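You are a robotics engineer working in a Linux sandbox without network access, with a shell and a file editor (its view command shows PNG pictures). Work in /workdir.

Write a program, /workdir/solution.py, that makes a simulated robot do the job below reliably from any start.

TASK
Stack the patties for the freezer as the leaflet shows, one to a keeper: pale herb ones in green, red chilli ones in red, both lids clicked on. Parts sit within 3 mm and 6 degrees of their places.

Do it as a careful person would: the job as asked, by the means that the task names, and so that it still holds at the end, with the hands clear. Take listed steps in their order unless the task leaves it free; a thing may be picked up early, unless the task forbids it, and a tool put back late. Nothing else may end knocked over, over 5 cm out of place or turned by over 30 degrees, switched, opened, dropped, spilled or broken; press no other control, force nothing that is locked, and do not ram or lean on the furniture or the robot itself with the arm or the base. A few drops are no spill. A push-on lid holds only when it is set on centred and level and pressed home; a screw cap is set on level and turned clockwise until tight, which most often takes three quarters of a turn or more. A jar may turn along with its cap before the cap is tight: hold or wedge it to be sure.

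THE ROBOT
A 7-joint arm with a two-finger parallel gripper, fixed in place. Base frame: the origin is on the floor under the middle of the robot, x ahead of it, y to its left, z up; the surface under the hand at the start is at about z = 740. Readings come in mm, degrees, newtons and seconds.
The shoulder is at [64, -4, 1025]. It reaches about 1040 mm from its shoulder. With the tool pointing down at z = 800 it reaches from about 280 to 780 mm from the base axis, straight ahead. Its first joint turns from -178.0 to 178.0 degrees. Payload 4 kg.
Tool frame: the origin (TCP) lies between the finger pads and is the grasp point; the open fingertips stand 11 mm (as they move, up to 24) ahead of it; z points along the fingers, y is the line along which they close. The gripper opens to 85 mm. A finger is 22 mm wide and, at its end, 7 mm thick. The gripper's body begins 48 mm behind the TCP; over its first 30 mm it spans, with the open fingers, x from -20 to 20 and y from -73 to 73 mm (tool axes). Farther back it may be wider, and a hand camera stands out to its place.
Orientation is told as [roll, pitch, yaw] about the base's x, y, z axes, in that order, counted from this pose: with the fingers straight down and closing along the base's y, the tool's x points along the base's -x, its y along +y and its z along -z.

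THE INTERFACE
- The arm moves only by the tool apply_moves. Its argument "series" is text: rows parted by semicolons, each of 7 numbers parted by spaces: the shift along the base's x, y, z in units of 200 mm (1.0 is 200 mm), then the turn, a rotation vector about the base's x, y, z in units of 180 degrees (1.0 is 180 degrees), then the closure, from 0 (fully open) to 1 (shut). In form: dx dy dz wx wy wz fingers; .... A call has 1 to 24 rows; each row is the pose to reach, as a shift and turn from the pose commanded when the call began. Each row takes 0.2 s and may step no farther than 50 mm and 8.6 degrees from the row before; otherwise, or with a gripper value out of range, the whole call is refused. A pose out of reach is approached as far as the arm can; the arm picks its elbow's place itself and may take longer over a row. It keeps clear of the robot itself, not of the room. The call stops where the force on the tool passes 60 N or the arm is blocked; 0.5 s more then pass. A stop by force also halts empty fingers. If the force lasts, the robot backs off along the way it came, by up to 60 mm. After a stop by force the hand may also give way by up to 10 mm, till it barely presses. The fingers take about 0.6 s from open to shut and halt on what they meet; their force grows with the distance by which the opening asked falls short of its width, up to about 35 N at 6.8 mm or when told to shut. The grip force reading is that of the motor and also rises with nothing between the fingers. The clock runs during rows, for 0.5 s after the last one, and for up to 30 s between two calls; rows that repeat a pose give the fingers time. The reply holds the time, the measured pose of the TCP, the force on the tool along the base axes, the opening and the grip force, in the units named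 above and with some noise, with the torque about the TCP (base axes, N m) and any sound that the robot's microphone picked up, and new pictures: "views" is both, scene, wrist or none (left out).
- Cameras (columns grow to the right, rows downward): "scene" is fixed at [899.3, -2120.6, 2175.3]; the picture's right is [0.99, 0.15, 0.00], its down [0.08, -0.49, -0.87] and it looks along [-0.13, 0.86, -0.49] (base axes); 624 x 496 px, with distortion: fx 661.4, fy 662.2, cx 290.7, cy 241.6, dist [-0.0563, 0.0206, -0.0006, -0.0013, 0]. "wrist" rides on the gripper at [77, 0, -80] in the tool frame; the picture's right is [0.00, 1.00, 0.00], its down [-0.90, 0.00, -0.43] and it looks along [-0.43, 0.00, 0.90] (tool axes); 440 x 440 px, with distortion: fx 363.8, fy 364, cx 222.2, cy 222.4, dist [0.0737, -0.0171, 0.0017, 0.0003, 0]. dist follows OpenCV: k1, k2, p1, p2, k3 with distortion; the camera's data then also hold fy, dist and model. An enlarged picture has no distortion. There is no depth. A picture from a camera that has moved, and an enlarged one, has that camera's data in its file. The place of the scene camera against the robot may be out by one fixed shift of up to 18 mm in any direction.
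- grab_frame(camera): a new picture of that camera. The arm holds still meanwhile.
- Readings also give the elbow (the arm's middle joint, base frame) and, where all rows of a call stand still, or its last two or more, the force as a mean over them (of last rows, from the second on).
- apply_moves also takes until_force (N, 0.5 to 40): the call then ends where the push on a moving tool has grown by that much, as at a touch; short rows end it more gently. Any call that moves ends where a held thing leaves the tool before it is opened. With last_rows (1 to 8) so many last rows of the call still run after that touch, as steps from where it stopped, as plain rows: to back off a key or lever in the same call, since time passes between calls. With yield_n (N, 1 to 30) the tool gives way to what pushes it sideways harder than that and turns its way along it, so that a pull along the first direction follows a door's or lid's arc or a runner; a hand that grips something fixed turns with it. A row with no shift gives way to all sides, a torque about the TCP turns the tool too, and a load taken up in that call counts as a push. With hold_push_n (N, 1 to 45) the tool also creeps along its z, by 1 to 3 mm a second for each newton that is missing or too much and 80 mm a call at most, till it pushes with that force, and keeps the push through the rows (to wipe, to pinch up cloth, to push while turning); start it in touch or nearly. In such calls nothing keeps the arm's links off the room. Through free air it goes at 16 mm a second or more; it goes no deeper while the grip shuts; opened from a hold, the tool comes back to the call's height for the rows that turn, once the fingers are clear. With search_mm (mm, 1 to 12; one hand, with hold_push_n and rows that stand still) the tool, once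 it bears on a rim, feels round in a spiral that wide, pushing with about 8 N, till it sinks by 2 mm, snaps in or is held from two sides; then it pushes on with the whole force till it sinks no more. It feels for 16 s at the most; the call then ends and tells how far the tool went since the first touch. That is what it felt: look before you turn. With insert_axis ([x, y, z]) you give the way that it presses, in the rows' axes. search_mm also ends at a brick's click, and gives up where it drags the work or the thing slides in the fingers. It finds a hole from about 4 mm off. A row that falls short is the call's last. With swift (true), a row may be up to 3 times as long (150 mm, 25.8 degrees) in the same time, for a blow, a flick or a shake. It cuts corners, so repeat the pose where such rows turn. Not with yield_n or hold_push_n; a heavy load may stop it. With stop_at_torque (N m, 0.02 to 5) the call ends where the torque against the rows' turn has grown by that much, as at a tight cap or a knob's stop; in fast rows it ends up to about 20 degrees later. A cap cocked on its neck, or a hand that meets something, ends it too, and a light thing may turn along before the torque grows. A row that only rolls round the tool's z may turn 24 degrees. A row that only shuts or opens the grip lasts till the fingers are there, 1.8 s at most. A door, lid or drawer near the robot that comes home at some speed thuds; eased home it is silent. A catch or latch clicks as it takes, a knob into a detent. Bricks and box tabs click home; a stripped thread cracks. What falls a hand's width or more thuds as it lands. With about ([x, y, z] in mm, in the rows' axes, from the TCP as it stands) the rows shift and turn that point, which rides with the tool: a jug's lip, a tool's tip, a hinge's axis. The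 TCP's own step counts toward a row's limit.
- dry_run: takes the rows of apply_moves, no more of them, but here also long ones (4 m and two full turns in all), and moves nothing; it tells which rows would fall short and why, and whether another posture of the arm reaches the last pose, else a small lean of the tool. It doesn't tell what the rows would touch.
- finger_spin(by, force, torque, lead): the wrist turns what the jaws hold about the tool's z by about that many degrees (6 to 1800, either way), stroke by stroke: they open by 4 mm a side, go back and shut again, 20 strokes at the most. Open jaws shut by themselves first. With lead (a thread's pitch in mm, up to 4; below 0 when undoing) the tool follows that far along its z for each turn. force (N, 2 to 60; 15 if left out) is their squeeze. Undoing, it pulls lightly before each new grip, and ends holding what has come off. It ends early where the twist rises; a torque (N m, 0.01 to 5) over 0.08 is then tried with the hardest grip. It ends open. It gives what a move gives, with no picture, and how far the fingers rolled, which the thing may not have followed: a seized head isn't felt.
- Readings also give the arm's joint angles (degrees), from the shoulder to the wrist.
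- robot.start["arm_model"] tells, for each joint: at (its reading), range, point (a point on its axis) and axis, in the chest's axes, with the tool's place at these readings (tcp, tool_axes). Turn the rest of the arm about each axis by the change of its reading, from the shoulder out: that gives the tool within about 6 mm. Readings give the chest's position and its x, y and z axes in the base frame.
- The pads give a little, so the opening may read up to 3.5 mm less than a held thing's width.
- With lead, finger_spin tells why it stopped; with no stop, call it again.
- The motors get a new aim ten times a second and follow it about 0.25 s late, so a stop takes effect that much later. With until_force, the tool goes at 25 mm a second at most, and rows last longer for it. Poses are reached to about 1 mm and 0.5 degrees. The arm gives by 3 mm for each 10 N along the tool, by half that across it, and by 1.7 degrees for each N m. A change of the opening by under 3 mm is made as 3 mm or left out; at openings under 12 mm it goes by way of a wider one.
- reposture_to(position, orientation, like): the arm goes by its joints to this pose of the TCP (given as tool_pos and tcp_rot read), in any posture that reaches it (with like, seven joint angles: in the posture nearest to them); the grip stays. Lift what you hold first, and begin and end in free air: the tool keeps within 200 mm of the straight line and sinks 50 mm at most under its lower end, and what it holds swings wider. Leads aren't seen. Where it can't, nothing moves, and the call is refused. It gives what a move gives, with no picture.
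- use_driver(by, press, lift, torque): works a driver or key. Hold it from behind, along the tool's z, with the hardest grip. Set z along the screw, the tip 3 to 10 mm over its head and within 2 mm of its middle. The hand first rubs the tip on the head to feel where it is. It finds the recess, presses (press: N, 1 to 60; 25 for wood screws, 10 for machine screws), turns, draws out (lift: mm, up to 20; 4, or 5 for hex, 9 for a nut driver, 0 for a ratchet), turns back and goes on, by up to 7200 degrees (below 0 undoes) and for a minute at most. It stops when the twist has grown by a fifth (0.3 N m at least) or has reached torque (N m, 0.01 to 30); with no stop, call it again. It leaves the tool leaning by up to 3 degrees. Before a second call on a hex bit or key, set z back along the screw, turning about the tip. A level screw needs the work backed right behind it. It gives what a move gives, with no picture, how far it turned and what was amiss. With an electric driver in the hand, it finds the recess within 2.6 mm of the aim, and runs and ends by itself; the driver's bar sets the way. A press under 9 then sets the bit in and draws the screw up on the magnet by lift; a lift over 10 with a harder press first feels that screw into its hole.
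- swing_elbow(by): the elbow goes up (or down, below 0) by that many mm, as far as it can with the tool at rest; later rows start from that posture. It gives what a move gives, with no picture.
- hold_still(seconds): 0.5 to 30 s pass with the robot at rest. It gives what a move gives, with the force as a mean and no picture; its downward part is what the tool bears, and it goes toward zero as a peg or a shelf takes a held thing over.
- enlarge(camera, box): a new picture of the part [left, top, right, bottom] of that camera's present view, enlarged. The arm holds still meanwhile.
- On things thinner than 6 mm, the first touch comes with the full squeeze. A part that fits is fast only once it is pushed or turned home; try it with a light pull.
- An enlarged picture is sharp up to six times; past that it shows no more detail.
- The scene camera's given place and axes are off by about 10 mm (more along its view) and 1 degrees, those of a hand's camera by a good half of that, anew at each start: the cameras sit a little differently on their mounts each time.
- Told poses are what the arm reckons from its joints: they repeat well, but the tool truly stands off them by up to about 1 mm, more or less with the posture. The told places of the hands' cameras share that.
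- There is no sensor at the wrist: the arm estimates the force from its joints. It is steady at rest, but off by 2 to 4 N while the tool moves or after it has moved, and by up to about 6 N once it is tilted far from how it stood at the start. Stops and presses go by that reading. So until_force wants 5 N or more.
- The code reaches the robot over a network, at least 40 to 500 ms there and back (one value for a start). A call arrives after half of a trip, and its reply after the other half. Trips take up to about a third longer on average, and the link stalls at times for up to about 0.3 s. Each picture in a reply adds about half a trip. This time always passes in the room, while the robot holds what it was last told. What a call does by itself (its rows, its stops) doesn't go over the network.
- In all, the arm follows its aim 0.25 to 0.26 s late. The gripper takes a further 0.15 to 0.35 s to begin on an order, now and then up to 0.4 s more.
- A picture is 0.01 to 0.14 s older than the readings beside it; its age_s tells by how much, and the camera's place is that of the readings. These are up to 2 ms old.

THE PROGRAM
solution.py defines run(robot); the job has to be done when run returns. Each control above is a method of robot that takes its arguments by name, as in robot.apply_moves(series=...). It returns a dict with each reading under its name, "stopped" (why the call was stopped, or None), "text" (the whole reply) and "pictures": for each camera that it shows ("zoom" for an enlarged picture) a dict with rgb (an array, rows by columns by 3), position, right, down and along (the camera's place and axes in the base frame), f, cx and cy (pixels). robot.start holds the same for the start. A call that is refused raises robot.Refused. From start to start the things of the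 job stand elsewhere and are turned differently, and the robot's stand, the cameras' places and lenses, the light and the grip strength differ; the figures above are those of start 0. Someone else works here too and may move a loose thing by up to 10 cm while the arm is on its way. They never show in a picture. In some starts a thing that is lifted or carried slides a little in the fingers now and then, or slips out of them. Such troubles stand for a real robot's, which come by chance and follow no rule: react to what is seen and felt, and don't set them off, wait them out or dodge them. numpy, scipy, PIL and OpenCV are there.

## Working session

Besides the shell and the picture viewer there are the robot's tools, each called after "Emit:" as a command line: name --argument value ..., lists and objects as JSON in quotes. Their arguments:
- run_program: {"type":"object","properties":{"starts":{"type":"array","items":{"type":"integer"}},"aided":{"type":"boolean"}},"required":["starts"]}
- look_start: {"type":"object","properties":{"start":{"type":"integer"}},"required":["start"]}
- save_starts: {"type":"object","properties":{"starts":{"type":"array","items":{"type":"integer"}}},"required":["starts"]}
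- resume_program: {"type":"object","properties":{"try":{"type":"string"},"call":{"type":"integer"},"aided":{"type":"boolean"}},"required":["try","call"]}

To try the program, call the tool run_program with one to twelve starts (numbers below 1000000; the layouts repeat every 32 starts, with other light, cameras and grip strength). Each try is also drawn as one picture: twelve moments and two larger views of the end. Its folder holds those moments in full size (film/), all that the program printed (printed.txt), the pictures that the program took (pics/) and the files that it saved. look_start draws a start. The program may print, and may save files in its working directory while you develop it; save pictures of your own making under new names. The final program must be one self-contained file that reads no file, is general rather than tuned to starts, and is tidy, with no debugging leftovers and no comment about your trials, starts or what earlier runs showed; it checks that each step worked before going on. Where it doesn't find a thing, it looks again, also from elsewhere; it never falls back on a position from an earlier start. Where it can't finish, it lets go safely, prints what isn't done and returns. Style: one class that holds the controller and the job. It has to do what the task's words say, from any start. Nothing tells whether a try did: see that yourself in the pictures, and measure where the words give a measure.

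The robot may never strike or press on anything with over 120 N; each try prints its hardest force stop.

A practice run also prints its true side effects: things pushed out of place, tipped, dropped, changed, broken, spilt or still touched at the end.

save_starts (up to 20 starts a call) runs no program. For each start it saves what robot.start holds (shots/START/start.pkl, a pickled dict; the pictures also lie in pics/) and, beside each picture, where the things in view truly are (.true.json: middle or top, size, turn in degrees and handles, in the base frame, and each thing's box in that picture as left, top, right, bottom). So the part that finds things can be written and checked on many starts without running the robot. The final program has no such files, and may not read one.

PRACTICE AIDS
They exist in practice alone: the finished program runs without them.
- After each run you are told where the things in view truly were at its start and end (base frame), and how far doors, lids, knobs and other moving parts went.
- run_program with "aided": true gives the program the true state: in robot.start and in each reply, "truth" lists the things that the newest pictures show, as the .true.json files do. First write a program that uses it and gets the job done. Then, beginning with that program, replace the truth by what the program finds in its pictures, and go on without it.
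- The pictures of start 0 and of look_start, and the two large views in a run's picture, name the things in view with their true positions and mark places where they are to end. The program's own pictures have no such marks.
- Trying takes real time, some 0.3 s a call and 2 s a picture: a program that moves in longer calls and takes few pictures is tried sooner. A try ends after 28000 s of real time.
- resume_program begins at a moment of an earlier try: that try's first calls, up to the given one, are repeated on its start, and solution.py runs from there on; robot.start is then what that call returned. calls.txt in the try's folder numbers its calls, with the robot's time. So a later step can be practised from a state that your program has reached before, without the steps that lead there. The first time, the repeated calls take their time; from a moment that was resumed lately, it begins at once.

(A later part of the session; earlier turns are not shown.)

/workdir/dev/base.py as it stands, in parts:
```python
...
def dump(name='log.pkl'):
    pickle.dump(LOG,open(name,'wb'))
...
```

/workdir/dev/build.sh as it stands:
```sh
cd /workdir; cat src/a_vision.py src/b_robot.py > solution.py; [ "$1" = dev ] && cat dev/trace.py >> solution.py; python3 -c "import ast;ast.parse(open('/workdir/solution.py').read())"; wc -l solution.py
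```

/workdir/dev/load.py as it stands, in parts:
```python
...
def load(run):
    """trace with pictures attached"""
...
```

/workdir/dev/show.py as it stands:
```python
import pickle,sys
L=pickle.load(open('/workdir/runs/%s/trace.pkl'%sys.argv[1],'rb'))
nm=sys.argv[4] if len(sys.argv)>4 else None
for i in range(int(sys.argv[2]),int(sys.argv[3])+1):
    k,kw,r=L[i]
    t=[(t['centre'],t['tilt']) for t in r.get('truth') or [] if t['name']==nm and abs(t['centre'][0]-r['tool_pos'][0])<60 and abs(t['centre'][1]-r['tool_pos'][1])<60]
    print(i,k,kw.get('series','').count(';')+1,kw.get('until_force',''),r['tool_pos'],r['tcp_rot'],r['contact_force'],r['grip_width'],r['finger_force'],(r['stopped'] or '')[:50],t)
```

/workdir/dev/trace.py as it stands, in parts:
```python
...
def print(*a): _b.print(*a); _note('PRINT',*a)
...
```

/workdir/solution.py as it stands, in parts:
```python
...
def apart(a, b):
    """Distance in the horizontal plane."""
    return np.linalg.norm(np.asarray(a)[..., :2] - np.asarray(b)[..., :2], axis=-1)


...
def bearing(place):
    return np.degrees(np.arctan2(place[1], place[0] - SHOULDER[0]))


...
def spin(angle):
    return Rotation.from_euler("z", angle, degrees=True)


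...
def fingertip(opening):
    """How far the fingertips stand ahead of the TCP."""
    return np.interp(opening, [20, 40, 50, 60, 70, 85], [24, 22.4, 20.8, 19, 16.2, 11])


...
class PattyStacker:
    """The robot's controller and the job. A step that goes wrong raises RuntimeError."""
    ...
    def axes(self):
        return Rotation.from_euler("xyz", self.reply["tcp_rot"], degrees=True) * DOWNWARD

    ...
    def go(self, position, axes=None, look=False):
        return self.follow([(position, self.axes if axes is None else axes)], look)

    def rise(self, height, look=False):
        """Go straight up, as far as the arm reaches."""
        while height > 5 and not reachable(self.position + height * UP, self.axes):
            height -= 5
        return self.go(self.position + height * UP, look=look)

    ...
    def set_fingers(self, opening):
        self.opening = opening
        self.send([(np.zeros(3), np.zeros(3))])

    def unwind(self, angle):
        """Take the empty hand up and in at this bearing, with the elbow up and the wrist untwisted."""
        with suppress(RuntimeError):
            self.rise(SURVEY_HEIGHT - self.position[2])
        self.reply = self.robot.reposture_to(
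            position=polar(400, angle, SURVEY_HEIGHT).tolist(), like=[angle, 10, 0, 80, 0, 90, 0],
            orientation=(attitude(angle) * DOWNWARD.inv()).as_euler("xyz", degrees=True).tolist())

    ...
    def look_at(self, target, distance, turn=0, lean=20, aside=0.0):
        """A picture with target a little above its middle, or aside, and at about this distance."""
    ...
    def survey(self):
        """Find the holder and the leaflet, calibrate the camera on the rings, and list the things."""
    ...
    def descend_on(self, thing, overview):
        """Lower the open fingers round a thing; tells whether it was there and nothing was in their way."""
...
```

```bash
cd /workdir/dev; python3 - <<'E'
import pickle,numpy as np
R=pickle.load(open('/tmp/t45.pkl','rb'))
import collections
print(collections.Counter((r['run'][:3]) for r in R if r['first']))
for r in R:
    if r['f']>5 or r['w']>50.6:
        print(r['run'],r['i'],'first',r['first'],'tilt',r['tilt'],'w',r['w'],'f',r['f'],r['c'])
E
for a in "030_start38 216 222 chilli" "032_start36 131 138 herb" "033_start67 134 141 chilli" "034_start72 294 301 herb"; do set -- $a; python3 show.py $1 $2 $3 "$4 patty" | cut -c1-170; grep -h "approach\|grip_soft" ../runs/$1/notes.txt | awk -v a=$2 -v b=$3 '$1>=a-12 && $1<=b+12' | cut -c1-150; done
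```

```text
Counter({'046': 96, '036': 49, '027': 48, '033': 48, '044': 48, '025': 45, '028': 36, '047': 25, '026': 24, '035': 19, '034': 17, '032': 15, '029': 13, '030': 9, '031': 1})
025_start9 73 first True tilt 0 w 52.1 f 0.1 [612.0, 214.0, 754.0]
030_start38 219 first True tilt 180 w 48.4 f 21.7 [430.0, 190.0, 749.0]
032_start36 135 first True tilt 2 w 47.6 f 18.9 [449.0, 410.0, 755.0]
032_start36 361 first True tilt 0 w 52.0 f 0.0 [347.0, 183.0, 749.0]
033_start67 138 first True tilt 0 w 46.8 f 19.5 [288.0, -413.0, 749.0]
034_start72 298 first True tilt 0 w 46.0 f 16.5 [257.0, 463.0, 749.0]
046_start28 30 first True tilt 0 w 56.3 f 0.1 [452.0, -136.0, 749.0]
047_start5 96 first True tilt 0 w 44.5 f 13.6 [797.0, 281.0, 749.0]
216 apply_moves 3  [430.9, 190.1, 788.4] [0.0, 0.0, -152.7] [-0.3, 0.5, -0.9] 62.8 0.1  [([430.0, 190.0, 749.0], 180)]
217 apply_moves 2  [431.0, 190.2, 788.5] [0.0, 0.1, -153.2] [-0.4, 1.3, 0.0] 62.8 0.2  [([430.0, 190.0, 749.0], 180)]
218 apply_moves 5 7 [431.1, 189.4, 768.8] [0.1, 0.0, -153.2] [-0.3, 1.3, 0.1] 62.8 0.0  [([430.0, 190.0, 749.0], 180)]
219 apply_moves 1  [431.2, 189.3, 769.4] [0.0, 0.1, -153.2] [-0.4, 1.2, 1.4] 48.4 21.7  [([430.0, 189.0, 750.0], 180)]
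220 hold_still 1  [431.1, 189.3, 768.9] [0.0, 0.1, -153.2] [-0.8, 0.9, 0.8] 49.6 0.1  [([430.0, 189.0, 749.0], 180)]
221 apply_moves 1  [431.2, 189.3, 769.0] [0.0, 0.1, -153.2] [-0.7, 0.9, 0.7] 62.8 0.1  [([430.0, 189.0, 749.0], 180)]
222 apply_moves 1  [431.2, 189.3, 768.9] [0.0, 0.1, -153.2] [-0.7, 0.9, 0.7] 49.6 0.1  [([430.0, 189.0, 749.0], 180)]
 204 t  433 grip_softly () -> None asked 49.40 f1.5
 218 t  461 approach <red patty [430.9, 189.6, 759.0] tilt0 m1.00 s1.00> err [0.9, -0.4, 0.5] tilt 0/180
131 apply_moves 9  [447.8, 409.7, 825.3] [0.3, 0.1, -133.5] [1.5, 0.5, -0.2] 62.8 0.1  [([449.0, 410.0, 755.0], 2)]
132 apply_moves 3  [448.0, 410.3, 794.8] [-0.2, -0.1, -133.2] [1.1, 0.5, 0.2] 62.8 0.1  [([449.0, 410.0, 755.0], 2)]
133 apply_moves 2  [448.0, 410.2, 794.8] [-0.2, -0.1, -133.2] [1.0, 0.5, 0.2] 62.8 0.1  [([449.0, 410.0, 755.0], 2)]
134 apply_moves 5 7 [448.4, 410.8, 775.8] [-0.2, -0.1, -133.2] [1.0, 0.5, 0.7] 62.8 0.0  [([449.0, 410.0, 755.0], 2)]
135 apply_moves 1  [448.4, 410.9, 776.1] [-0.2, -0.1, -133.6] [0.3, 0.5, 1.4] 47.6 18.9  [([448.0, 411.0, 755.0], 2)]
136 hold_still 1  [448.4, 410.9, 776.0] [-0.2, -0.1, -133.6] [1.0, 0.3, 0.6] 49.7 1.8  [([449.0, 411.0, 755.0], 1)]
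137 apply_moves 1  [448.4, 410.9, 776.1] [-0.2, -0.1, -133.6] [1.0, 0.5, 0.4] 63.2 0.0  [([449.0, 411.0, 755.0], 1)]
138 apply_moves 1  [448.4, 410.9, 776.2] [-0.2, -0.1, -133.6] [1.0, 0.5, 0.5] 49.7 1.2  [([449.0, 411.0, 755.0], 1)]
 134 t  373 approach <green patty [448.5, 410.5, 765.8] tilt0 m1.00 s1.00> err [-0.5, 0.5, 1.3] tilt 0/2
 142 t  384 grip_softly () -> None asked 49.40 f0.7
134 apply_moves 9  [287.2, -411.9, 819.2] [0.1, 0.0, 118.6] [1.5, 0.7, 1.2] 62.8 0.0  [([288.0, -413.0, 749.0], 0)]
135 apply_moves 3  [289.4, -412.2, 787.6] [-0.2, -0.1, 119.1] [1.2, 1.0, -1.1] 62.8 0.0  [([288.0, -413.0, 749.0], 0)]
136 apply_moves 2  [288.3, -412.6, 788.0] [-0.2, -0.1, 119.1] [1.3, 1.5, -1.1] 62.8 0.0  [([288.0, -413.0, 749.0], 0)]
137 apply_moves 5 7 [287.4, -411.8, 768.7] [-0.2, -0.2, 119.1] [2.8, 0.0, 1.9] 62.8 0.0  [([288.0, -413.0, 749.0], 0)]
138 apply_moves 1  [287.8, -412.5, 769.9] [-0.1, 0.2, 119.1] [2.0, 0.4, 3.4] 46.8 19.5  [([288.0, -413.0, 750.0], 0)]
139 hold_still 1  [287.7, -412.5, 769.3] [-0.1, 0.2, 119.1] [2.0, 0.6, 1.1] 50.0 0.2  [([288.0, -413.0, 749.0], 0)]
140 apply_moves 1  [287.7, -412.5, 769.3] [-0.1, 0.2, 119.1] [1.9, 0.7, 1.2] 62.8 0.0  [([288.0, -413.0, 749.0], 0)]
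141 apply_moves 1  [287.7, -412.5, 769.3] [-0.1, 0.2, 119.1] [1.9, 0.7, 1.1] 50.0 0.0  [([288.0, -413.0, 749.0], 0)]
 122 t  310 grip_softly () -> None asked 49.40 f2.0
 137 t  345 approach <red patty [288.3, -412.3, 759.0] tilt0 m1.00 s1.00> err [0.3, 0.7, 0.5] tilt 0/0
294 apply_moves 9  [255.5, 463.2, 819.3] [0.2, -0.3, -112.9] [0.6, 2.1, 0.0] 62.9 0.3  [([257.0, 463.0, 749.0], 0)]
295 apply_moves 3  [257.2, 462.7, 788.0] [-0.3, 0.0, -112.9] [-1.0, 2.2, 1.2] 62.9 0.0  [([257.0, 463.0, 749.0], 0)]
296 apply_moves 2  [257.5, 464.0, 787.4] [0.2, -0.1, -113.4] [-0.2, 2.0, 1.3] 62.9 0.1  [([257.0, 463.0, 749.0], 0)]
297 apply_moves 5 7 [256.8, 463.9, 769.5] [0.2, -0.2, -113.4] [-0.3, 1.9, 1.9] 62.9 0.0  [([257.0, 463.0, 749.0], 0)]
298 apply_moves 1  [257.0, 463.9, 770.6] [0.2, -0.1, -113.4] [-0.6, 1.3, 4.8] 46.0 16.5  [([257.0, 463.0, 749.0], 0)]
299 hold_still 1  [257.1, 463.8, 769.9] [0.2, -0.1, -113.4] [-0.1, 1.8, 2.1] 49.7 0.0  [([257.0, 463.0, 749.0], 0)]
300 apply_moves 1  [257.1, 463.8, 770.0] [0.2, -0.1, -113.4] [-0.2, 1.7, 2.1] 63.7 0.1  [([257.0, 463.0, 749.0], 0)]
301 apply_moves 1  [257.1, 463.8, 770.0] [0.2, -0.1, -113.4] [-0.1, 1.7, 2.1] 49.7 0.2  [([257.0, 463.0, 749.0], 0)]
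 297 t  695 approach <green patty [257.1, 463.2, 759.0] tilt0 m1.00 s1.00> err [0.1, 0.2, 0.5] tilt 0/0
```

```bash
cd /workdir/dev; cat > t46.py <<'E'
import pickle,numpy as np
R=[r for r in pickle.load(open('/tmp/t45.pkl','rb')) if r['ask']==49.4 and r['k2']=='hold_still' and (r['tilt']<5)]
F=[r for r in R if r['first'] and r['f']<5 and r['w']<51]
g=lambda X,k:np.array([r[k] for r in X])
for n,X in(('first',F),('repeat',[r for r in R if not r['first']])):
    f=(g(X,'f')+g(X,'f2'))/2; w=g(X,'w2'); print(n,len(X))
    for v in sorted(set(w)): m=w==v; print('  w',v,m.sum(),'f pct',np.percentile(f[m],[10,50,90,100]).round(1))
f=(g(F,'f')+g(F,'f2'))/2; a=np.radians(g(F,'rel'))
for n in range(2,41,2):
    z=((f-f.mean())*np.exp(1j*n*a)).mean(); print(n,'%.2f@%.0f'%(2*abs(z),np.degrees(np.angle(z))),end='; ')
print()
for name in('herb patty','chilli patty'): m=g(F,'name')==name; print(name,f[m].mean().round(2),g(F,'w2')[m].mean().round(2))
for lo,hi in((-5,3),(3,15),(15,60)): m=(abs(g(F,'lean'))>=lo)&(abs(g(F,'lean'))<hi); print('lean',lo,hi,m.sum(),f[m].mean().round(2),g(F,'w2')[m].mean().round(2))
E
python3 t46.py
```

```text
first 481
  w 49.1 1 f pct [0. 0. 0. 0.]
  w 49.3 11 f pct [0.  0.  0.2 0.4]
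  w 49.5 24 f pct [0.5 1.  1.4 1.8]
  w 49.6 79 f pct [0.  0.8 1.3 1.8]
  w 49.7 57 f pct [0.6 1.  1.4 1.6]
  w 49.8 2 f pct [0.7 0.9 1.2 1.2]
  w 49.9 95 f pct [0.2 1.2 2.  2.8]
  w 50.0 131 f pct [1.  1.5 1.8 2.2]
  w 50.1 34 f pct [0.6 1.5 1.8 2. ]
  w 50.2 4 f pct [0.4 1.4 1.7 1.8]
  w 50.3 13 f pct [0.6 0.8 1.4 1.5]
  w 50.4 29 f pct [0.6 0.8 1.4 1.8]
  w 50.5 1 f pct [1.4 1.4 1.4 1.4]
repeat 626
  w 49.1 8 f pct [0.  0.  0.2 0.2]
  w 49.3 92 f pct [0.  0.  0.1 0.2]
  w 49.5 17 f pct [0.  0.  0.1 1.1]
  w 49.6 171 f pct [0.  0.  0.4 1.4]
  w 49.7 34 f pct [0.  1.  1.3 2.1]
  w 49.9 206 f pct [0.  0.  0.5 2. ]
  w 50.0 68 f pct [0.  0.1 1.3 2.1]
  w 50.1 16 f pct [0.  0.1 1.2 1.2]
  w 50.2 10 f pct [0.  0.  0.6 0.8]
  w 50.4 4 f pct [0.6 0.8 1.  1. ]
2 0.19@-123; 4 0.14@-96; 6 0.12@-5; 8 0.05@-139; 10 0.12@151; 12 0.13@-135; 14 0.16@-52; 16 0.47@2; 18 0.16@35; 20 0.15@88; 22 0.12@157; 24 0.11@-178; 26 0.09@89; 28 0.09@53; 30 0.13@123; 32 0.26@-180; 34 0.11@-141; 36 0.08@-51; 38 0.08@-60; 40 0.07@-122; 
herb patty 1.23 49.94
chilli patty 1.01 49.83
lean -5 3 352 1.06 49.87
lean 3 15 71 1.25 49.89
lean 15 60 58 1.2 49.91
```

```bash
cd /workdir; cat > dev/exp_grip.py <<'E'


# ---- experiment: where the hard squeeze sets in
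def _work(self):
    self.survey(); out=[]
    for n,patty in enumerate([t for t in self.things if t.kind=='patty']):
        try:
            self.opening=85.0; ov=self.look_at(patty.top,240)
            if not self.descend_on(patty,ov): continue
            t=min([t for t in self.reply['truth'] if t['name'].endswith(' patty')],key=lambda t:apart(t['centre'],self.position))
            rel=(t['yaw']-self.reply['tcp_rot'][2]-(11.25 if n%3==2 else 0)+11.25)%22.5-11.25
            tip=self.position+self.axes.apply([0,0,fingertip(50)])
            self.go(tip+spin(rel).apply(self.position-tip),spin(rel)*self.axes)
            L=[]
            for ask in np.arange(51.0,47.5,-0.12):
                self.set_fingers(ask); a=(self.reply['grip_width'],self.reply['finger_force'])
                self.reply=self.robot.hold_still(seconds=0.5); L.append((ask,*a,self.reply['grip_width'],self.reply['finger_force']))
                self.set_fingers(63.0)
                if max(L[-1][2],L[-1][4])>6: break
            out.append((patty.colour,n%3==2,round(self.reply['tcp_rot'][1]),L)); self.rise(60)
        except RuntimeError as e: _b.print(e); self.unwind(bearing(self.position))
    pickle.dump(out,open('exp.pkl','wb'))
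PattyStacker.work=_work
E
sh dev/build.sh dev; cat dev/exp_grip.py >> solution.py; cat > dev/t47.py <<'E'
import pickle,glob,sys,numpy as np
for f in sorted(glob.glob('/workdir/runs/%s*/exp.pkl'%sys.argv[1])):
    print(f.split('/')[-2])
    for c,flat,lean,L in pickle.load(open(f,'rb')):
        s=''; last=None
        for ask,w,f1,w2,f2 in L:
            key=(w2,(f1+f2)/2>0.4,f1>6)
            if key!=last or ask==L[-2][0]: s+=' %.2f:%.1f/%.1f'%(ask,w2,(f1+f2)/2 if f1<6 else f1)
            last=key
        print(' ',c[0],'flat' if flat else 'corn',lean,s)
E
```

```text
1366 solution.py
```

Emit:
run_program --starts '[5,67,72]' --aided true

```text
start 5: the program ran to its end; ended at 754 s after 504 calls; force stops 0; side effects: ke herb patty0 broken; ke herb patty1 broken; ke herb patty2 broken; ke chilli patty0 broken; ke chilli patty1 broken; picture: runs/048_start5/film.png
truly, at the start (base frame, mm): keeper holder middle [624.0, 305.0, 749.0], turned 135.0 degrees; green keeper middle [443.0, 341.0, 758.0], turned -142.0 degrees; herb patty middle [498.0, 525.0, 754.0], turned 131.0 degrees; green keeper middle [380.0, 277.0, 758.0], turned 53.0 degrees; herb patty middle [415.0, 634.0, 749.0], turned 29.0 degrees; green keeper middle [344.0, 374.0, 758.0], turned 114.0 degrees; herb patty middle [284.0, 561.0, 749.0], turned -143.0 degrees; chilli patty middle [797.0, 281.0, 749.0], turned 130.0 degrees; red keeper middle [909.0, -82.0, 758.0], turned -118.0 degrees; chilli patty middle [955.0, 26.0, 749.0], turned 58.0 degrees; red keeper middle [779.0, -43.0, 758.0], turned 143.0 degrees; chilli patty middle [710.0, 7.0, 749.0], turned 133.0 degrees; green lid middle [469.0, 216.0, 752.0], turned 112.0 degrees; red lid middle [567.0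, 153.0, 752.0], turned -131.0 degrees; patty plate middle [508.0, 502.0, 747.0], turned 137.0 degrees
truly, at the end (base frame, mm): keeper holder middle [624.0, 305.0, 749.0], turned 135.0 degrees; green keeper middle [443.0, 341.0, 758.0], turned -142.0 degrees; herb patty middle [498.0, 526.0, 754.0], turned 131.0 degrees; green keeper middle [380.0, 277.0, 758.0], turned 53.0 degrees; herb patty middle [414.0, 635.0, 749.0], turned 30.0 degrees; green keeper middle [344.0, 374.0, 758.0], turned 114.0 degrees; herb patty middle [283.0, 562.0, 749.0], turned -143.0 degrees; red keeper middle [617.0, 78.0, 758.0], turned 159.0 degrees; chilli patty middle [798.0, 282.0, 749.0], turned 130.0 degrees; red keeper middle [909.0, -82.0, 758.0], turned -118.0 degrees; chilli patty middle [957.0, 27.0, 749.0], turned 58.0 degrees; red keeper middle [779.0, -43.0, 758.0], turned 143.0 degrees; chilli patty middle [711.0, 8.0, 749.0], turned 133.0 degrees; green lid middle [469.0, 216.0, 752.0], turned 112.0 degrees; patty plate middle [508.0, 502.0, 747.0], turned 137.0 degrees; leaflet middle [831.0, 544.0, 873.0], turned -32.0 degrees

start 67: the program ran to its end; ended at 874 s after 499 calls; force stops 0; side effects: none; picture: runs/048_start67/film.png
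truly, at the start (base frame, mm): keeper holder middle [493.0, -50.0, 749.0], turned -90.0 degrees; green keeper middle [375.0, 11.0, 758.0], turned 151.0 degrees; herb patty middle [342.0, 155.0, 749.0], turned 176.0 degrees; green keeper middle [602.0, 39.0, 758.0], turned 3.0 degrees; herb patty middle [568.0, 379.0, 749.0], turned 85.0 degrees; green keeper middle [342.0, 313.0, 758.0], turned 151.0 degrees; herb patty middle [656.0, 237.0, 749.0], turned -156.0 degrees; red keeper middle [358.0, -189.0, 758.0], turned -126.0 degrees; red keeper middle [329.0, -291.0, 758.0], turned 94.0 degrees; chilli patty middle [597.0, -46.0, 749.0], turned -16.0 degrees; red keeper middle [382.0, -376.0, 758.0], turned 101.0 degrees; chilli patty middle [396.0, -489.0, 749.0], turned -162.0 degrees; green lid middle [328.0, -81.0, 752.0], turned 98.0 degrees; red lid middle [613.0, -165.0, 752.0], turned 172.0 degrees; patty plate middle [530.0, 210.0, 747.0], turned 90.0 degrees; leaflet middle [798.0, -63.0, 873.0], turned -84.0 degrees
truly, at the end (base frame, mm): keeper holder middle [493.0, -50.0, 749.0], turned -90.0 degrees; green keeper middle [375.0, 11.0, 758.0], turned 151.0 degrees; herb patty middle [342.0, 155.0, 749.0], turned 176.0 degrees; green keeper middle [602.0, 39.0, 758.0], turned 3.0 degrees; herb patty middle [569.0, 379.0, 749.0], turned 85.0 degrees; green keeper middle [342.0, 313.0, 758.0], turned 151.0 degrees; herb patty middle [656.0, 237.0, 749.0], turned -156.0 degrees; red keeper middle [358.0, -189.0, 758.0], turned -126.0 degrees; red keeper middle [329.0, -291.0, 758.0], turned 94.0 degrees; chilli patty middle [597.0, -46.0, 749.0], turned -16.0 degrees; chilli patty middle [396.0, -489.0, 749.0], turned -161.0 degrees; green lid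 middle [328.0, -81.0, 752.0], turned 98.0 degrees; red lid middle [613.0, -165.0, 752.0], turned 172.0 degrees; patty plate middle [530.0, 210.0, 747.0], turned 90.0 degrees

start 72: the program ran to its end; ended at 816 s after 581 calls; force stops 0; side effects: ke herb patty2 broken; ke chilli patty1 broken; ke chilli patty2 broken; picture: runs/048_start72/film.png
truly, at the start (base frame, mm): keeper holder middle [593.0, 288.0, 749.0], turned -51.0 degrees; green keeper middle [378.0, 257.0, 758.0], turned 128.0 degrees; herb patty middle [391.0, 551.0, 754.0], turned 160.0 degrees; green keeper middle [328.0, 335.0, 758.0], turned -121.0 degrees; herb patty middle [548.0, 473.0, 749.0], turned -151.0 degrees; green keeper middle [203.0, 408.0, 758.0], turned -35.0 degrees; herb patty middle [257.0, 463.0, 749.0], turned 45.0 degrees; red keeper middle [627.0, 20.0, 758.0], turned 41.0 degrees; chilli patty middle [500.0, 76.0, 749.0], turned 168.0 degrees; red keeper middle [664.0, -111.0, 758.0], turned -42.0 degrees; chilli patty middle [919.0, 147.0, 749.0], turned 35.0 degrees; red keeper middle [715.0, -41.0, 758.0], turned 131.0 degrees; chilli patty middle [927.0, 38.0, 749.0], turned 99.0 degrees; green lid middle [475.0, 221.0, 752.0], turned 86.0 degrees; red lid middle [582.0, 131.0, 752.0], turned -133.0 degrees
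truly, at the end (base frame, mm): keeper holder middle [593.0, 288.0, 749.0], turned -51.0 degrees; green keeper middle [378.0, 257.0, 758.0], turned 128.0 degrees; herb patty middle [392.0, 550.0, 754.0], turned 160.0 degrees; green keeper middle [328.0, 335.0, 758.0], turned -121.0 degrees; green keeper middle [203.0, 408.0, 758.0], turned -35.0 degrees; herb patty middle [257.0, 463.0, 749.0], turned 45.0 degrees; red keeper middle [627.0, 20.0, 758.0], turned 41.0 degrees; red keeper middle [664.0, -111.0, 758.0], turned -42.0 degrees; chilli patty middle [920.0, 146.0, 749.0], turned 34.0 degrees; red keeper middle [715.0, -41.0, 758.0], turned 131.0 degrees; chilli patty middle [929.0, 38.0, 749.0], turned 99.0 degrees; patty plate middle [399.0, 526.0, 747.0], turned 140.0 degrees
```

```bash
cd /workdir/dev; python3 t47.py 048
```

```text
048_start5
  r corn 36  51.00:51.3/0.1 50.52:50.3/0.3 50.40:50.7/0.7 50.04:50.3/0.8 49.80:50.7/0.2 49.68:50.0/1.4 49.56:50.3/1.1 49.44:50.0/1.5 49.32:49.3/0.1 48.48:47.9/0.1 47.64:47.9/0.1 47.52:47.6/0.6
  r corn 0  51.00:51.3/0.0 50.64:50.7/0.6 50.28:50.7/0.2 50.16:50.3/0.6 49.92:50.7/0.4 49.80:50.0/1.4 49.68:50.3/0.9 49.56:50.0/1.4 49.44:50.3/1.1 49.32:50.0/1.5 49.20:50.0/19.6
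  r flat 18  51.00:50.7/0.0 50.16:50.0/0.5 50.04:50.0/0.3 49.32:49.6/1.2 49.08:50.0/0.7 48.96:49.3/1.1 48.84:49.6/0.5 48.72:49.0/1.4 48.60:49.3/1.1 48.48:49.0/1.5 48.36:47.9/4.1 48.24:49.0/1.6 48.12:47.9/0.0 47.64:47.9/0.1
  g corn 0  51.00:51.3/0.0 50.28:50.3/0.6 50.04:50.7/0.2 49.92:50.3/1.2 49.68:50.3/0.2 49.56:50.0/1.4 49.44:50.3/1.0 49.32:50.0/1.8 49.20:49.3/19.7
  g corn 6  51.00:51.3/0.1 50.40:50.3/0.8 50.28:50.7/0.2 50.04:50.7/1.0 49.92:50.3/0.9 49.68:50.0/0.9 49.56:50.3/1.0 49.44:50.0/1.7 49.32:50.3/1.1 49.20:50.0/1.8 49.08:49.3/0.1 48.36:47.9/0.0 47.64:47.9/0.0
  g flat 0  51.00:51.3/0.1 50.40:50.0/0.2 49.32:49.6/0.8 49.20:50.0/0.8 49.08:49.3/1.2 48.96:49.6/1.0 48.72:49.3/1.5 48.60:49.6/0.9 48.48:49.3/1.8 48.36:47.9/4.0 48.24:48.3/15.4
048_start67
  r corn 0  51.00:51.1/0.1 50.52:50.8/0.9 50.16:50.4/1.1 49.92:50.8/0.4 49.80:50.4/1.1 49.68:50.0/21.6
  r corn 0  51.00:51.1/0.1 50.40:50.4/0.5 50.28:50.8/0.3 50.04:50.4/1.5 49.80:50.8/0.6 49.68:50.4/1.4 49.44:50.0/1.7 49.32:49.7/0.0 48.96:48.8/0.6 48.84:49.1/0.8 48.60:49.1/0.1 48.48:48.8/0.9 48.24:49.1/0.5 48.12:48.4/1.6 48.00:48.8/1.2 47.88:48.4/1.7 47.76:48.8/1.1 47.64:48.4/2.0 47.52:48.1/0.1
  r flat 0  51.00:51.1/0.1 50.40:50.0/0.1 49.44:49.7/0.7 49.20:50.0/0.7 49.08:49.7/1.1 48.84:49.1/1.6 48.72:49.7/0.7 48.60:49.1/1.8 48.48:48.4/0.5 48.36:48.8/0.6 48.24:48.8/0.3 48.12:49.1/0.8 48.00:48.4/1.1 47.88:48.8/0.8 47.76:48.4/1.7 47.64:48.4/1.2 47.52:48.1/2.2
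  g corn 0  51.00:51.1/0.1 50.28:50.4/1.4 50.16:50.8/0.4 50.04:50.8/0.1 49.92:50.4/1.4 49.56:50.0/0.1 49.44:49.7/0.5 49.32:49.7/0.1 49.20:49.7/0.7 49.08:49.7/0.1 48.72:48.8/0.9 48.60:49.1/0.7 48.36:48.8/1.1 48.24:49.1/0.3 48.12:48.8/1.4 47.88:48.4/2.1 47.76:48.1/22.9
  g corn 0  51.00:51.1/0.1 50.52:50.8/0.5 50.16:50.4/1.0 49.92:50.8/0.3 49.80:50.4/1.1 49.56:50.0/2.0 49.44:50.0/17.2
  g flat 0  51.00:50.8/0.1 50.16:50.0/0.5 49.92:50.0/0.0 49.32:49.7/1.2 49.08:50.0/0.8 48.96:49.7/1.4 48.72:49.1/1.4 48.60:49.7/1.1 48.48:49.1/1.6 48.36:48.8/1.1 48.24:49.1/1.0 48.12:48.4/1.1 48.00:48.8/0.9 47.88:48.4/1.6 47.76:48.8/0.9 47.64:48.4/1.9 47.52:48.1/0.6
048_start72
  r corn 30  51.00:51.2/0.1 50.52:50.4/0.8 50.40:50.7/0.3 50.28:50.7/0.4 50.16:50.4/1.0 49.92:50.7/0.4 49.80:50.4/1.1 49.56:49.9/1.4 49.44:49.7/0.1 49.08:48.9/0.6 48.96:48.9/0.2 48.24:48.4/0.9 48.12:48.9/0.6 48.00:48.9/0.3 47.88:48.4/1.3 47.64:48.4/1.3 47.52:48.1/0.1
  r corn 30  51.00:51.2/0.0 50.40:50.4/0.7 50.28:50.7/0.2 50.04:50.4/1.2 49.80:50.7/0.3 49.68:50.4/1.5 49.44:49.9/1.1 49.32:49.7/0.2 48.96:48.9/0.3 48.84:49.1/0.4 48.36:48.4/0.7 48.24:48.9/0.3 48.12:48.9/0.8 48.00:48.4/1.3 47.88:48.9/0.8 47.76:48.4/1.6 47.64:48.1/0.1
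  r flat 0  51.00:51.2/0.1 50.40:49.9/0.2 49.32:49.7/0.9 49.08:49.9/0.7 48.96:49.7/0.6 48.72:49.1/1.7 48.60:49.7/0.9 48.48:49.1/1.6 48.36:48.9/0.0 48.24:48.1/0.1 47.64:48.1/0.0
  g corn 0  51.00:50.7/0.0 50.16:50.4/1.1 50.04:50.7/0.6 49.92:50.7/0.3 49.80:50.4/1.3 49.44:49.7/0.1 48.96:49.1/0.3 48.36:48.4/1.0 48.24:48.9/0.8 48.00:48.4/1.3 47.88:48.9/0.7 47.76:48.4/1.4 47.64:48.1/21.1
  g corn 0  51.00:51.2/0.1 50.52:50.4/0.8 50.40:50.7/0.4 50.16:50.7/0.0 50.04:50.4/1.2 49.92:50.7/0.8 49.80:50.4/1.1 49.56:49.9/1.2 49.44:49.9/0.1 49.20:49.1/0.6 48.96:49.1/0.2 48.48:48.9/0.9 48.24:49.1/0.5 48.12:48.9/1.2 47.88:48.4/1.5 47.76:48.4/0.1 47.64:47.6/0.5 47.52:48.1/0.5
  g flat 0  51.00:51.2/0.0 50.52:50.4/0.1 49.56:49.7/0.7 49.44:49.9/1.2 49.32:49.9/0.4 49.20:49.7/0.9 48.96:49.1/1.6 48.84:49.7/1.1 48.72:49.1/2.0 48.60:49.7/0.9 48.48:49.1/1.6 48.36:48.1/17.6
```

```bash
cd /workdir/dev; python3 - <<'E'
import pickle,numpy as np,glob,collections
R=pickle.load(open('/tmp/t45.pkl','rb'))
print('lowest ask per grip',collections.Counter((r['run'][:3],r['ask']) for r in R if r['ask']in(48.9,48.65,48.4) and r['run'][:3]!='046'))
for run in('048_start5','048_start67'):
    log=pickle.load(open('/workdir/runs/%s/trace.pkl'%run,'rb')); n=0; s=''
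    for i in range(1,len(log)-2):
        k,kw,r=log[i]
        if k=='apply_moves' and ';' not in kw['series'] and log[i+1][0]=='hold_still':
            ask=85*(1-float(kw['series'].split()[6]))
            if ask>50.99: n+=1; s+='\n'
            if n in(1,3,6): s+=' %.1f>%.2f:%.1f/%.1f'%(log[i-1][2]['grip_width']-60,ask,log[i+1][2]['grip_width'],(r['finger_force']+log[i+1][2]['finger_force'])/2)
    print(run,s)
E
```

```text
lowest ask per grip Counter({('030', 48.9): 3, ('033', 48.9): 3, ('033', 48.65): 3, ('034', 48.9): 3, ('033', 48.4): 2, ('030', 48.65): 1, ('030', 48.4): 1, ('034', 48.65): 1, ('034', 48.4): 1, ('036', 48.9): 1, ('036', 48.65): 1, ('036', 48.4): 1, ('047', 48.9): 1, ('047', 48.65): 1, ('047', 48.4): 1})
048_start5 
 3.2>51.00:51.3/0.1 3.2>50.88:51.3/0.1 3.2>50.76:51.3/0.0 3.2>50.64:51.3/0.1 3.2>50.52:50.3/0.3 3.6>50.40:50.7/0.7 3.6>50.28:50.7/0.6 2.9>50.16:50.7/0.6 2.9>50.04:50.3/0.8 3.2>49.92:50.3/0.9 3.2>49.80:50.7/0.2 3.6>49.68:50.0/1.4 2.9>49.56:50.3/1.1 3.2>49.44:50.0/1.5 2.9>49.32:49.3/0.1 3.2>49.20:49.3/0.1 3.2>49.08:49.3/0.1 3.2>48.96:49.3/0.1 3.2>48.84:49.3/0.1 3.2>48.72:49.3/0.1 3.2>48.60:49.3/0.1 3.2>48.48:47.9/0.1 3.2>48.36:47.9/0.1 3.2>48.24:47.9/0.1 3.2>48.12:47.9/0.1 3.2>48.00:47.9/0.1 3.2>47.88:47.9/0.1 3.2>47.76:47.9/0.1 3.2>47.64:47.9/0.1 3.2>47.52:47.6/0.6

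 2.9>51.00:50.7/0.0 2.9>50.88:50.7/0.0 2.9>50.76:50.7/0.0 2.9>50.64:50.7/0.2 2.9>50.52:50.7/0.1 2.9>50.40:50.7/0.0 2.9>50.28:50.7/0.1 2.9>50.16:50.0/0.5 2.9>50.04:50.0/0.3 3.2>49.92:50.0/0.1 3.2>49.80:50.0/0.1 3.2>49.68:50.0/0.1 3.2>49.56:50.0/0.1 3.2>49.44:50.0/0.1 3.2>49.32:49.6/1.2 3.2>49.20:49.6/0.9 3.6>49.08:50.0/0.7 2.9>48.96:49.3/1.1 3.2>48.84:49.6/0.5 3.2>48.72:49.0/1.4 2.9>48.60:49.3/1.1 3.2>48.48:49.0/1.5 2.9>48.36:47.9/4.1 3.6>48.24:49.0/1.6 3.6>48.12:47.9/0.0 3.2>48.00:47.9/0.2 3.2>47.88:47.9/0.1 3.2>47.76:47.9/0.1 3.2>47.64:47.9/0.1 3.2>47.52:47.9/0.1


 3.2>51.00:51.3/0.1 3.2>50.88:51.3/0.0 3.2>50.76:51.3/0.0 3.2>50.64:51.3/0.0 3.2>50.52:51.3/0.1 3.2>50.40:50.0/0.2 3.2>50.28:50.0/0.1 3.2>50.16:50.0/0.0 3.2>50.04:50.0/0.1 3.2>49.92:50.0/0.1 3.2>49.80:50.0/0.2 3.2>49.68:50.0/0.1 3.2>49.56:50.0/0.1 3.2>49.44:50.0/0.2 3.2>49.32:49.6/0.8 3.6>49.20:50.0/0.8 2.9>49.08:49.3/1.2 3.2>48.96:49.6/1.0 3.2>48.84:49.6/1.3 3.6>48.72:49.3/1.5 3.2>48.60:49.6/0.9 3.6>48.48:49.3/1.8 2.9>48.36:47.9/4.0 3.6>48.24:48.3/7.8
048_start67 
 3.2>51.00:51.1/0.1 3.2>50.88:51.1/0.0 3.2>50.76:51.1/0.1 3.2>50.64:51.1/0.0 3.2>50.52:50.8/0.9 3.5>50.40:50.8/0.5 3.5>50.28:50.8/0.7 2.8>50.16:50.4/1.1 3.2>50.04:50.4/1.1 3.5>49.92:50.8/0.4 3.5>49.80:50.4/1.1 3.2>49.68:50.0/10.9

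 3.2>51.00:51.1/0.1 3.2>50.88:51.1/0.0 3.2>50.76:51.1/0.1 3.2>50.64:51.1/0.1 3.2>50.52:51.1/0.1 3.2>50.40:50.0/0.1 3.2>50.28:50.0/0.1 3.2>50.16:50.0/0.0 3.2>50.04:50.0/0.1 3.2>49.92:50.0/0.1 3.2>49.80:50.0/0.1 3.2>49.68:50.0/0.1 3.2>49.56:50.0/0.1 3.2>49.44:49.7/0.7 3.5>49.32:49.7/0.6 3.5>49.20:50.0/0.7 2.8>49.08:49.7/1.1 3.2>48.96:49.7/0.9 3.5>48.84:49.1/1.6 3.2>48.72:49.7/0.7 3.2>48.60:49.1/1.8 2.8>48.48:48.4/0.5 3.2>48.36:48.8/0.6 3.5>48.24:48.8/0.3 2.8>48.12:49.1/0.8 2.8>48.00:48.4/1.1 3.2>47.88:48.8/0.8 3.5>47.76:48.4/1.7 3.2>47.64:48.4/1.2 3.5>47.52:48.1/2.2


 2.8>51.00:50.8/0.1 2.8>50.88:50.8/0.2 2.8>50.76:50.8/0.1 2.8>50.64:50.8/0.1 2.8>50.52:50.8/0.1 2.8>50.40:50.8/0.1 2.8>50.28:50.8/0.1 2.8>50.16:50.0/0.5 2.8>50.04:50.0/0.7 3.2>49.92:50.0/0.0 3.2>49.80:50.0/0.1 3.2>49.68:50.0/0.1 3.2>49.56:50.0/0.1 3.2>49.44:50.0/0.1 3.2>49.32:49.7/1.2 3.2>49.20:49.7/0.9 3.5>49.08:50.0/0.8 2.8>48.96:49.7/1.4 3.2>48.84:49.7/1.1 3.5>48.72:49.1/1.4 3.2>48.60:49.7/1.1 3.5>48.48:49.1/1.6 3.2>48.36:48.8/1.1 3.5>48.24:49.1/1.0 2.8>48.12:48.4/1.1 3.2>48.00:48.8/0.9 3.5>47.88:48.4/1.6 3.2>47.76:48.8/0.9 3.5>47.64:48.4/1.9 3.2>47.52:48.1/0.6
```

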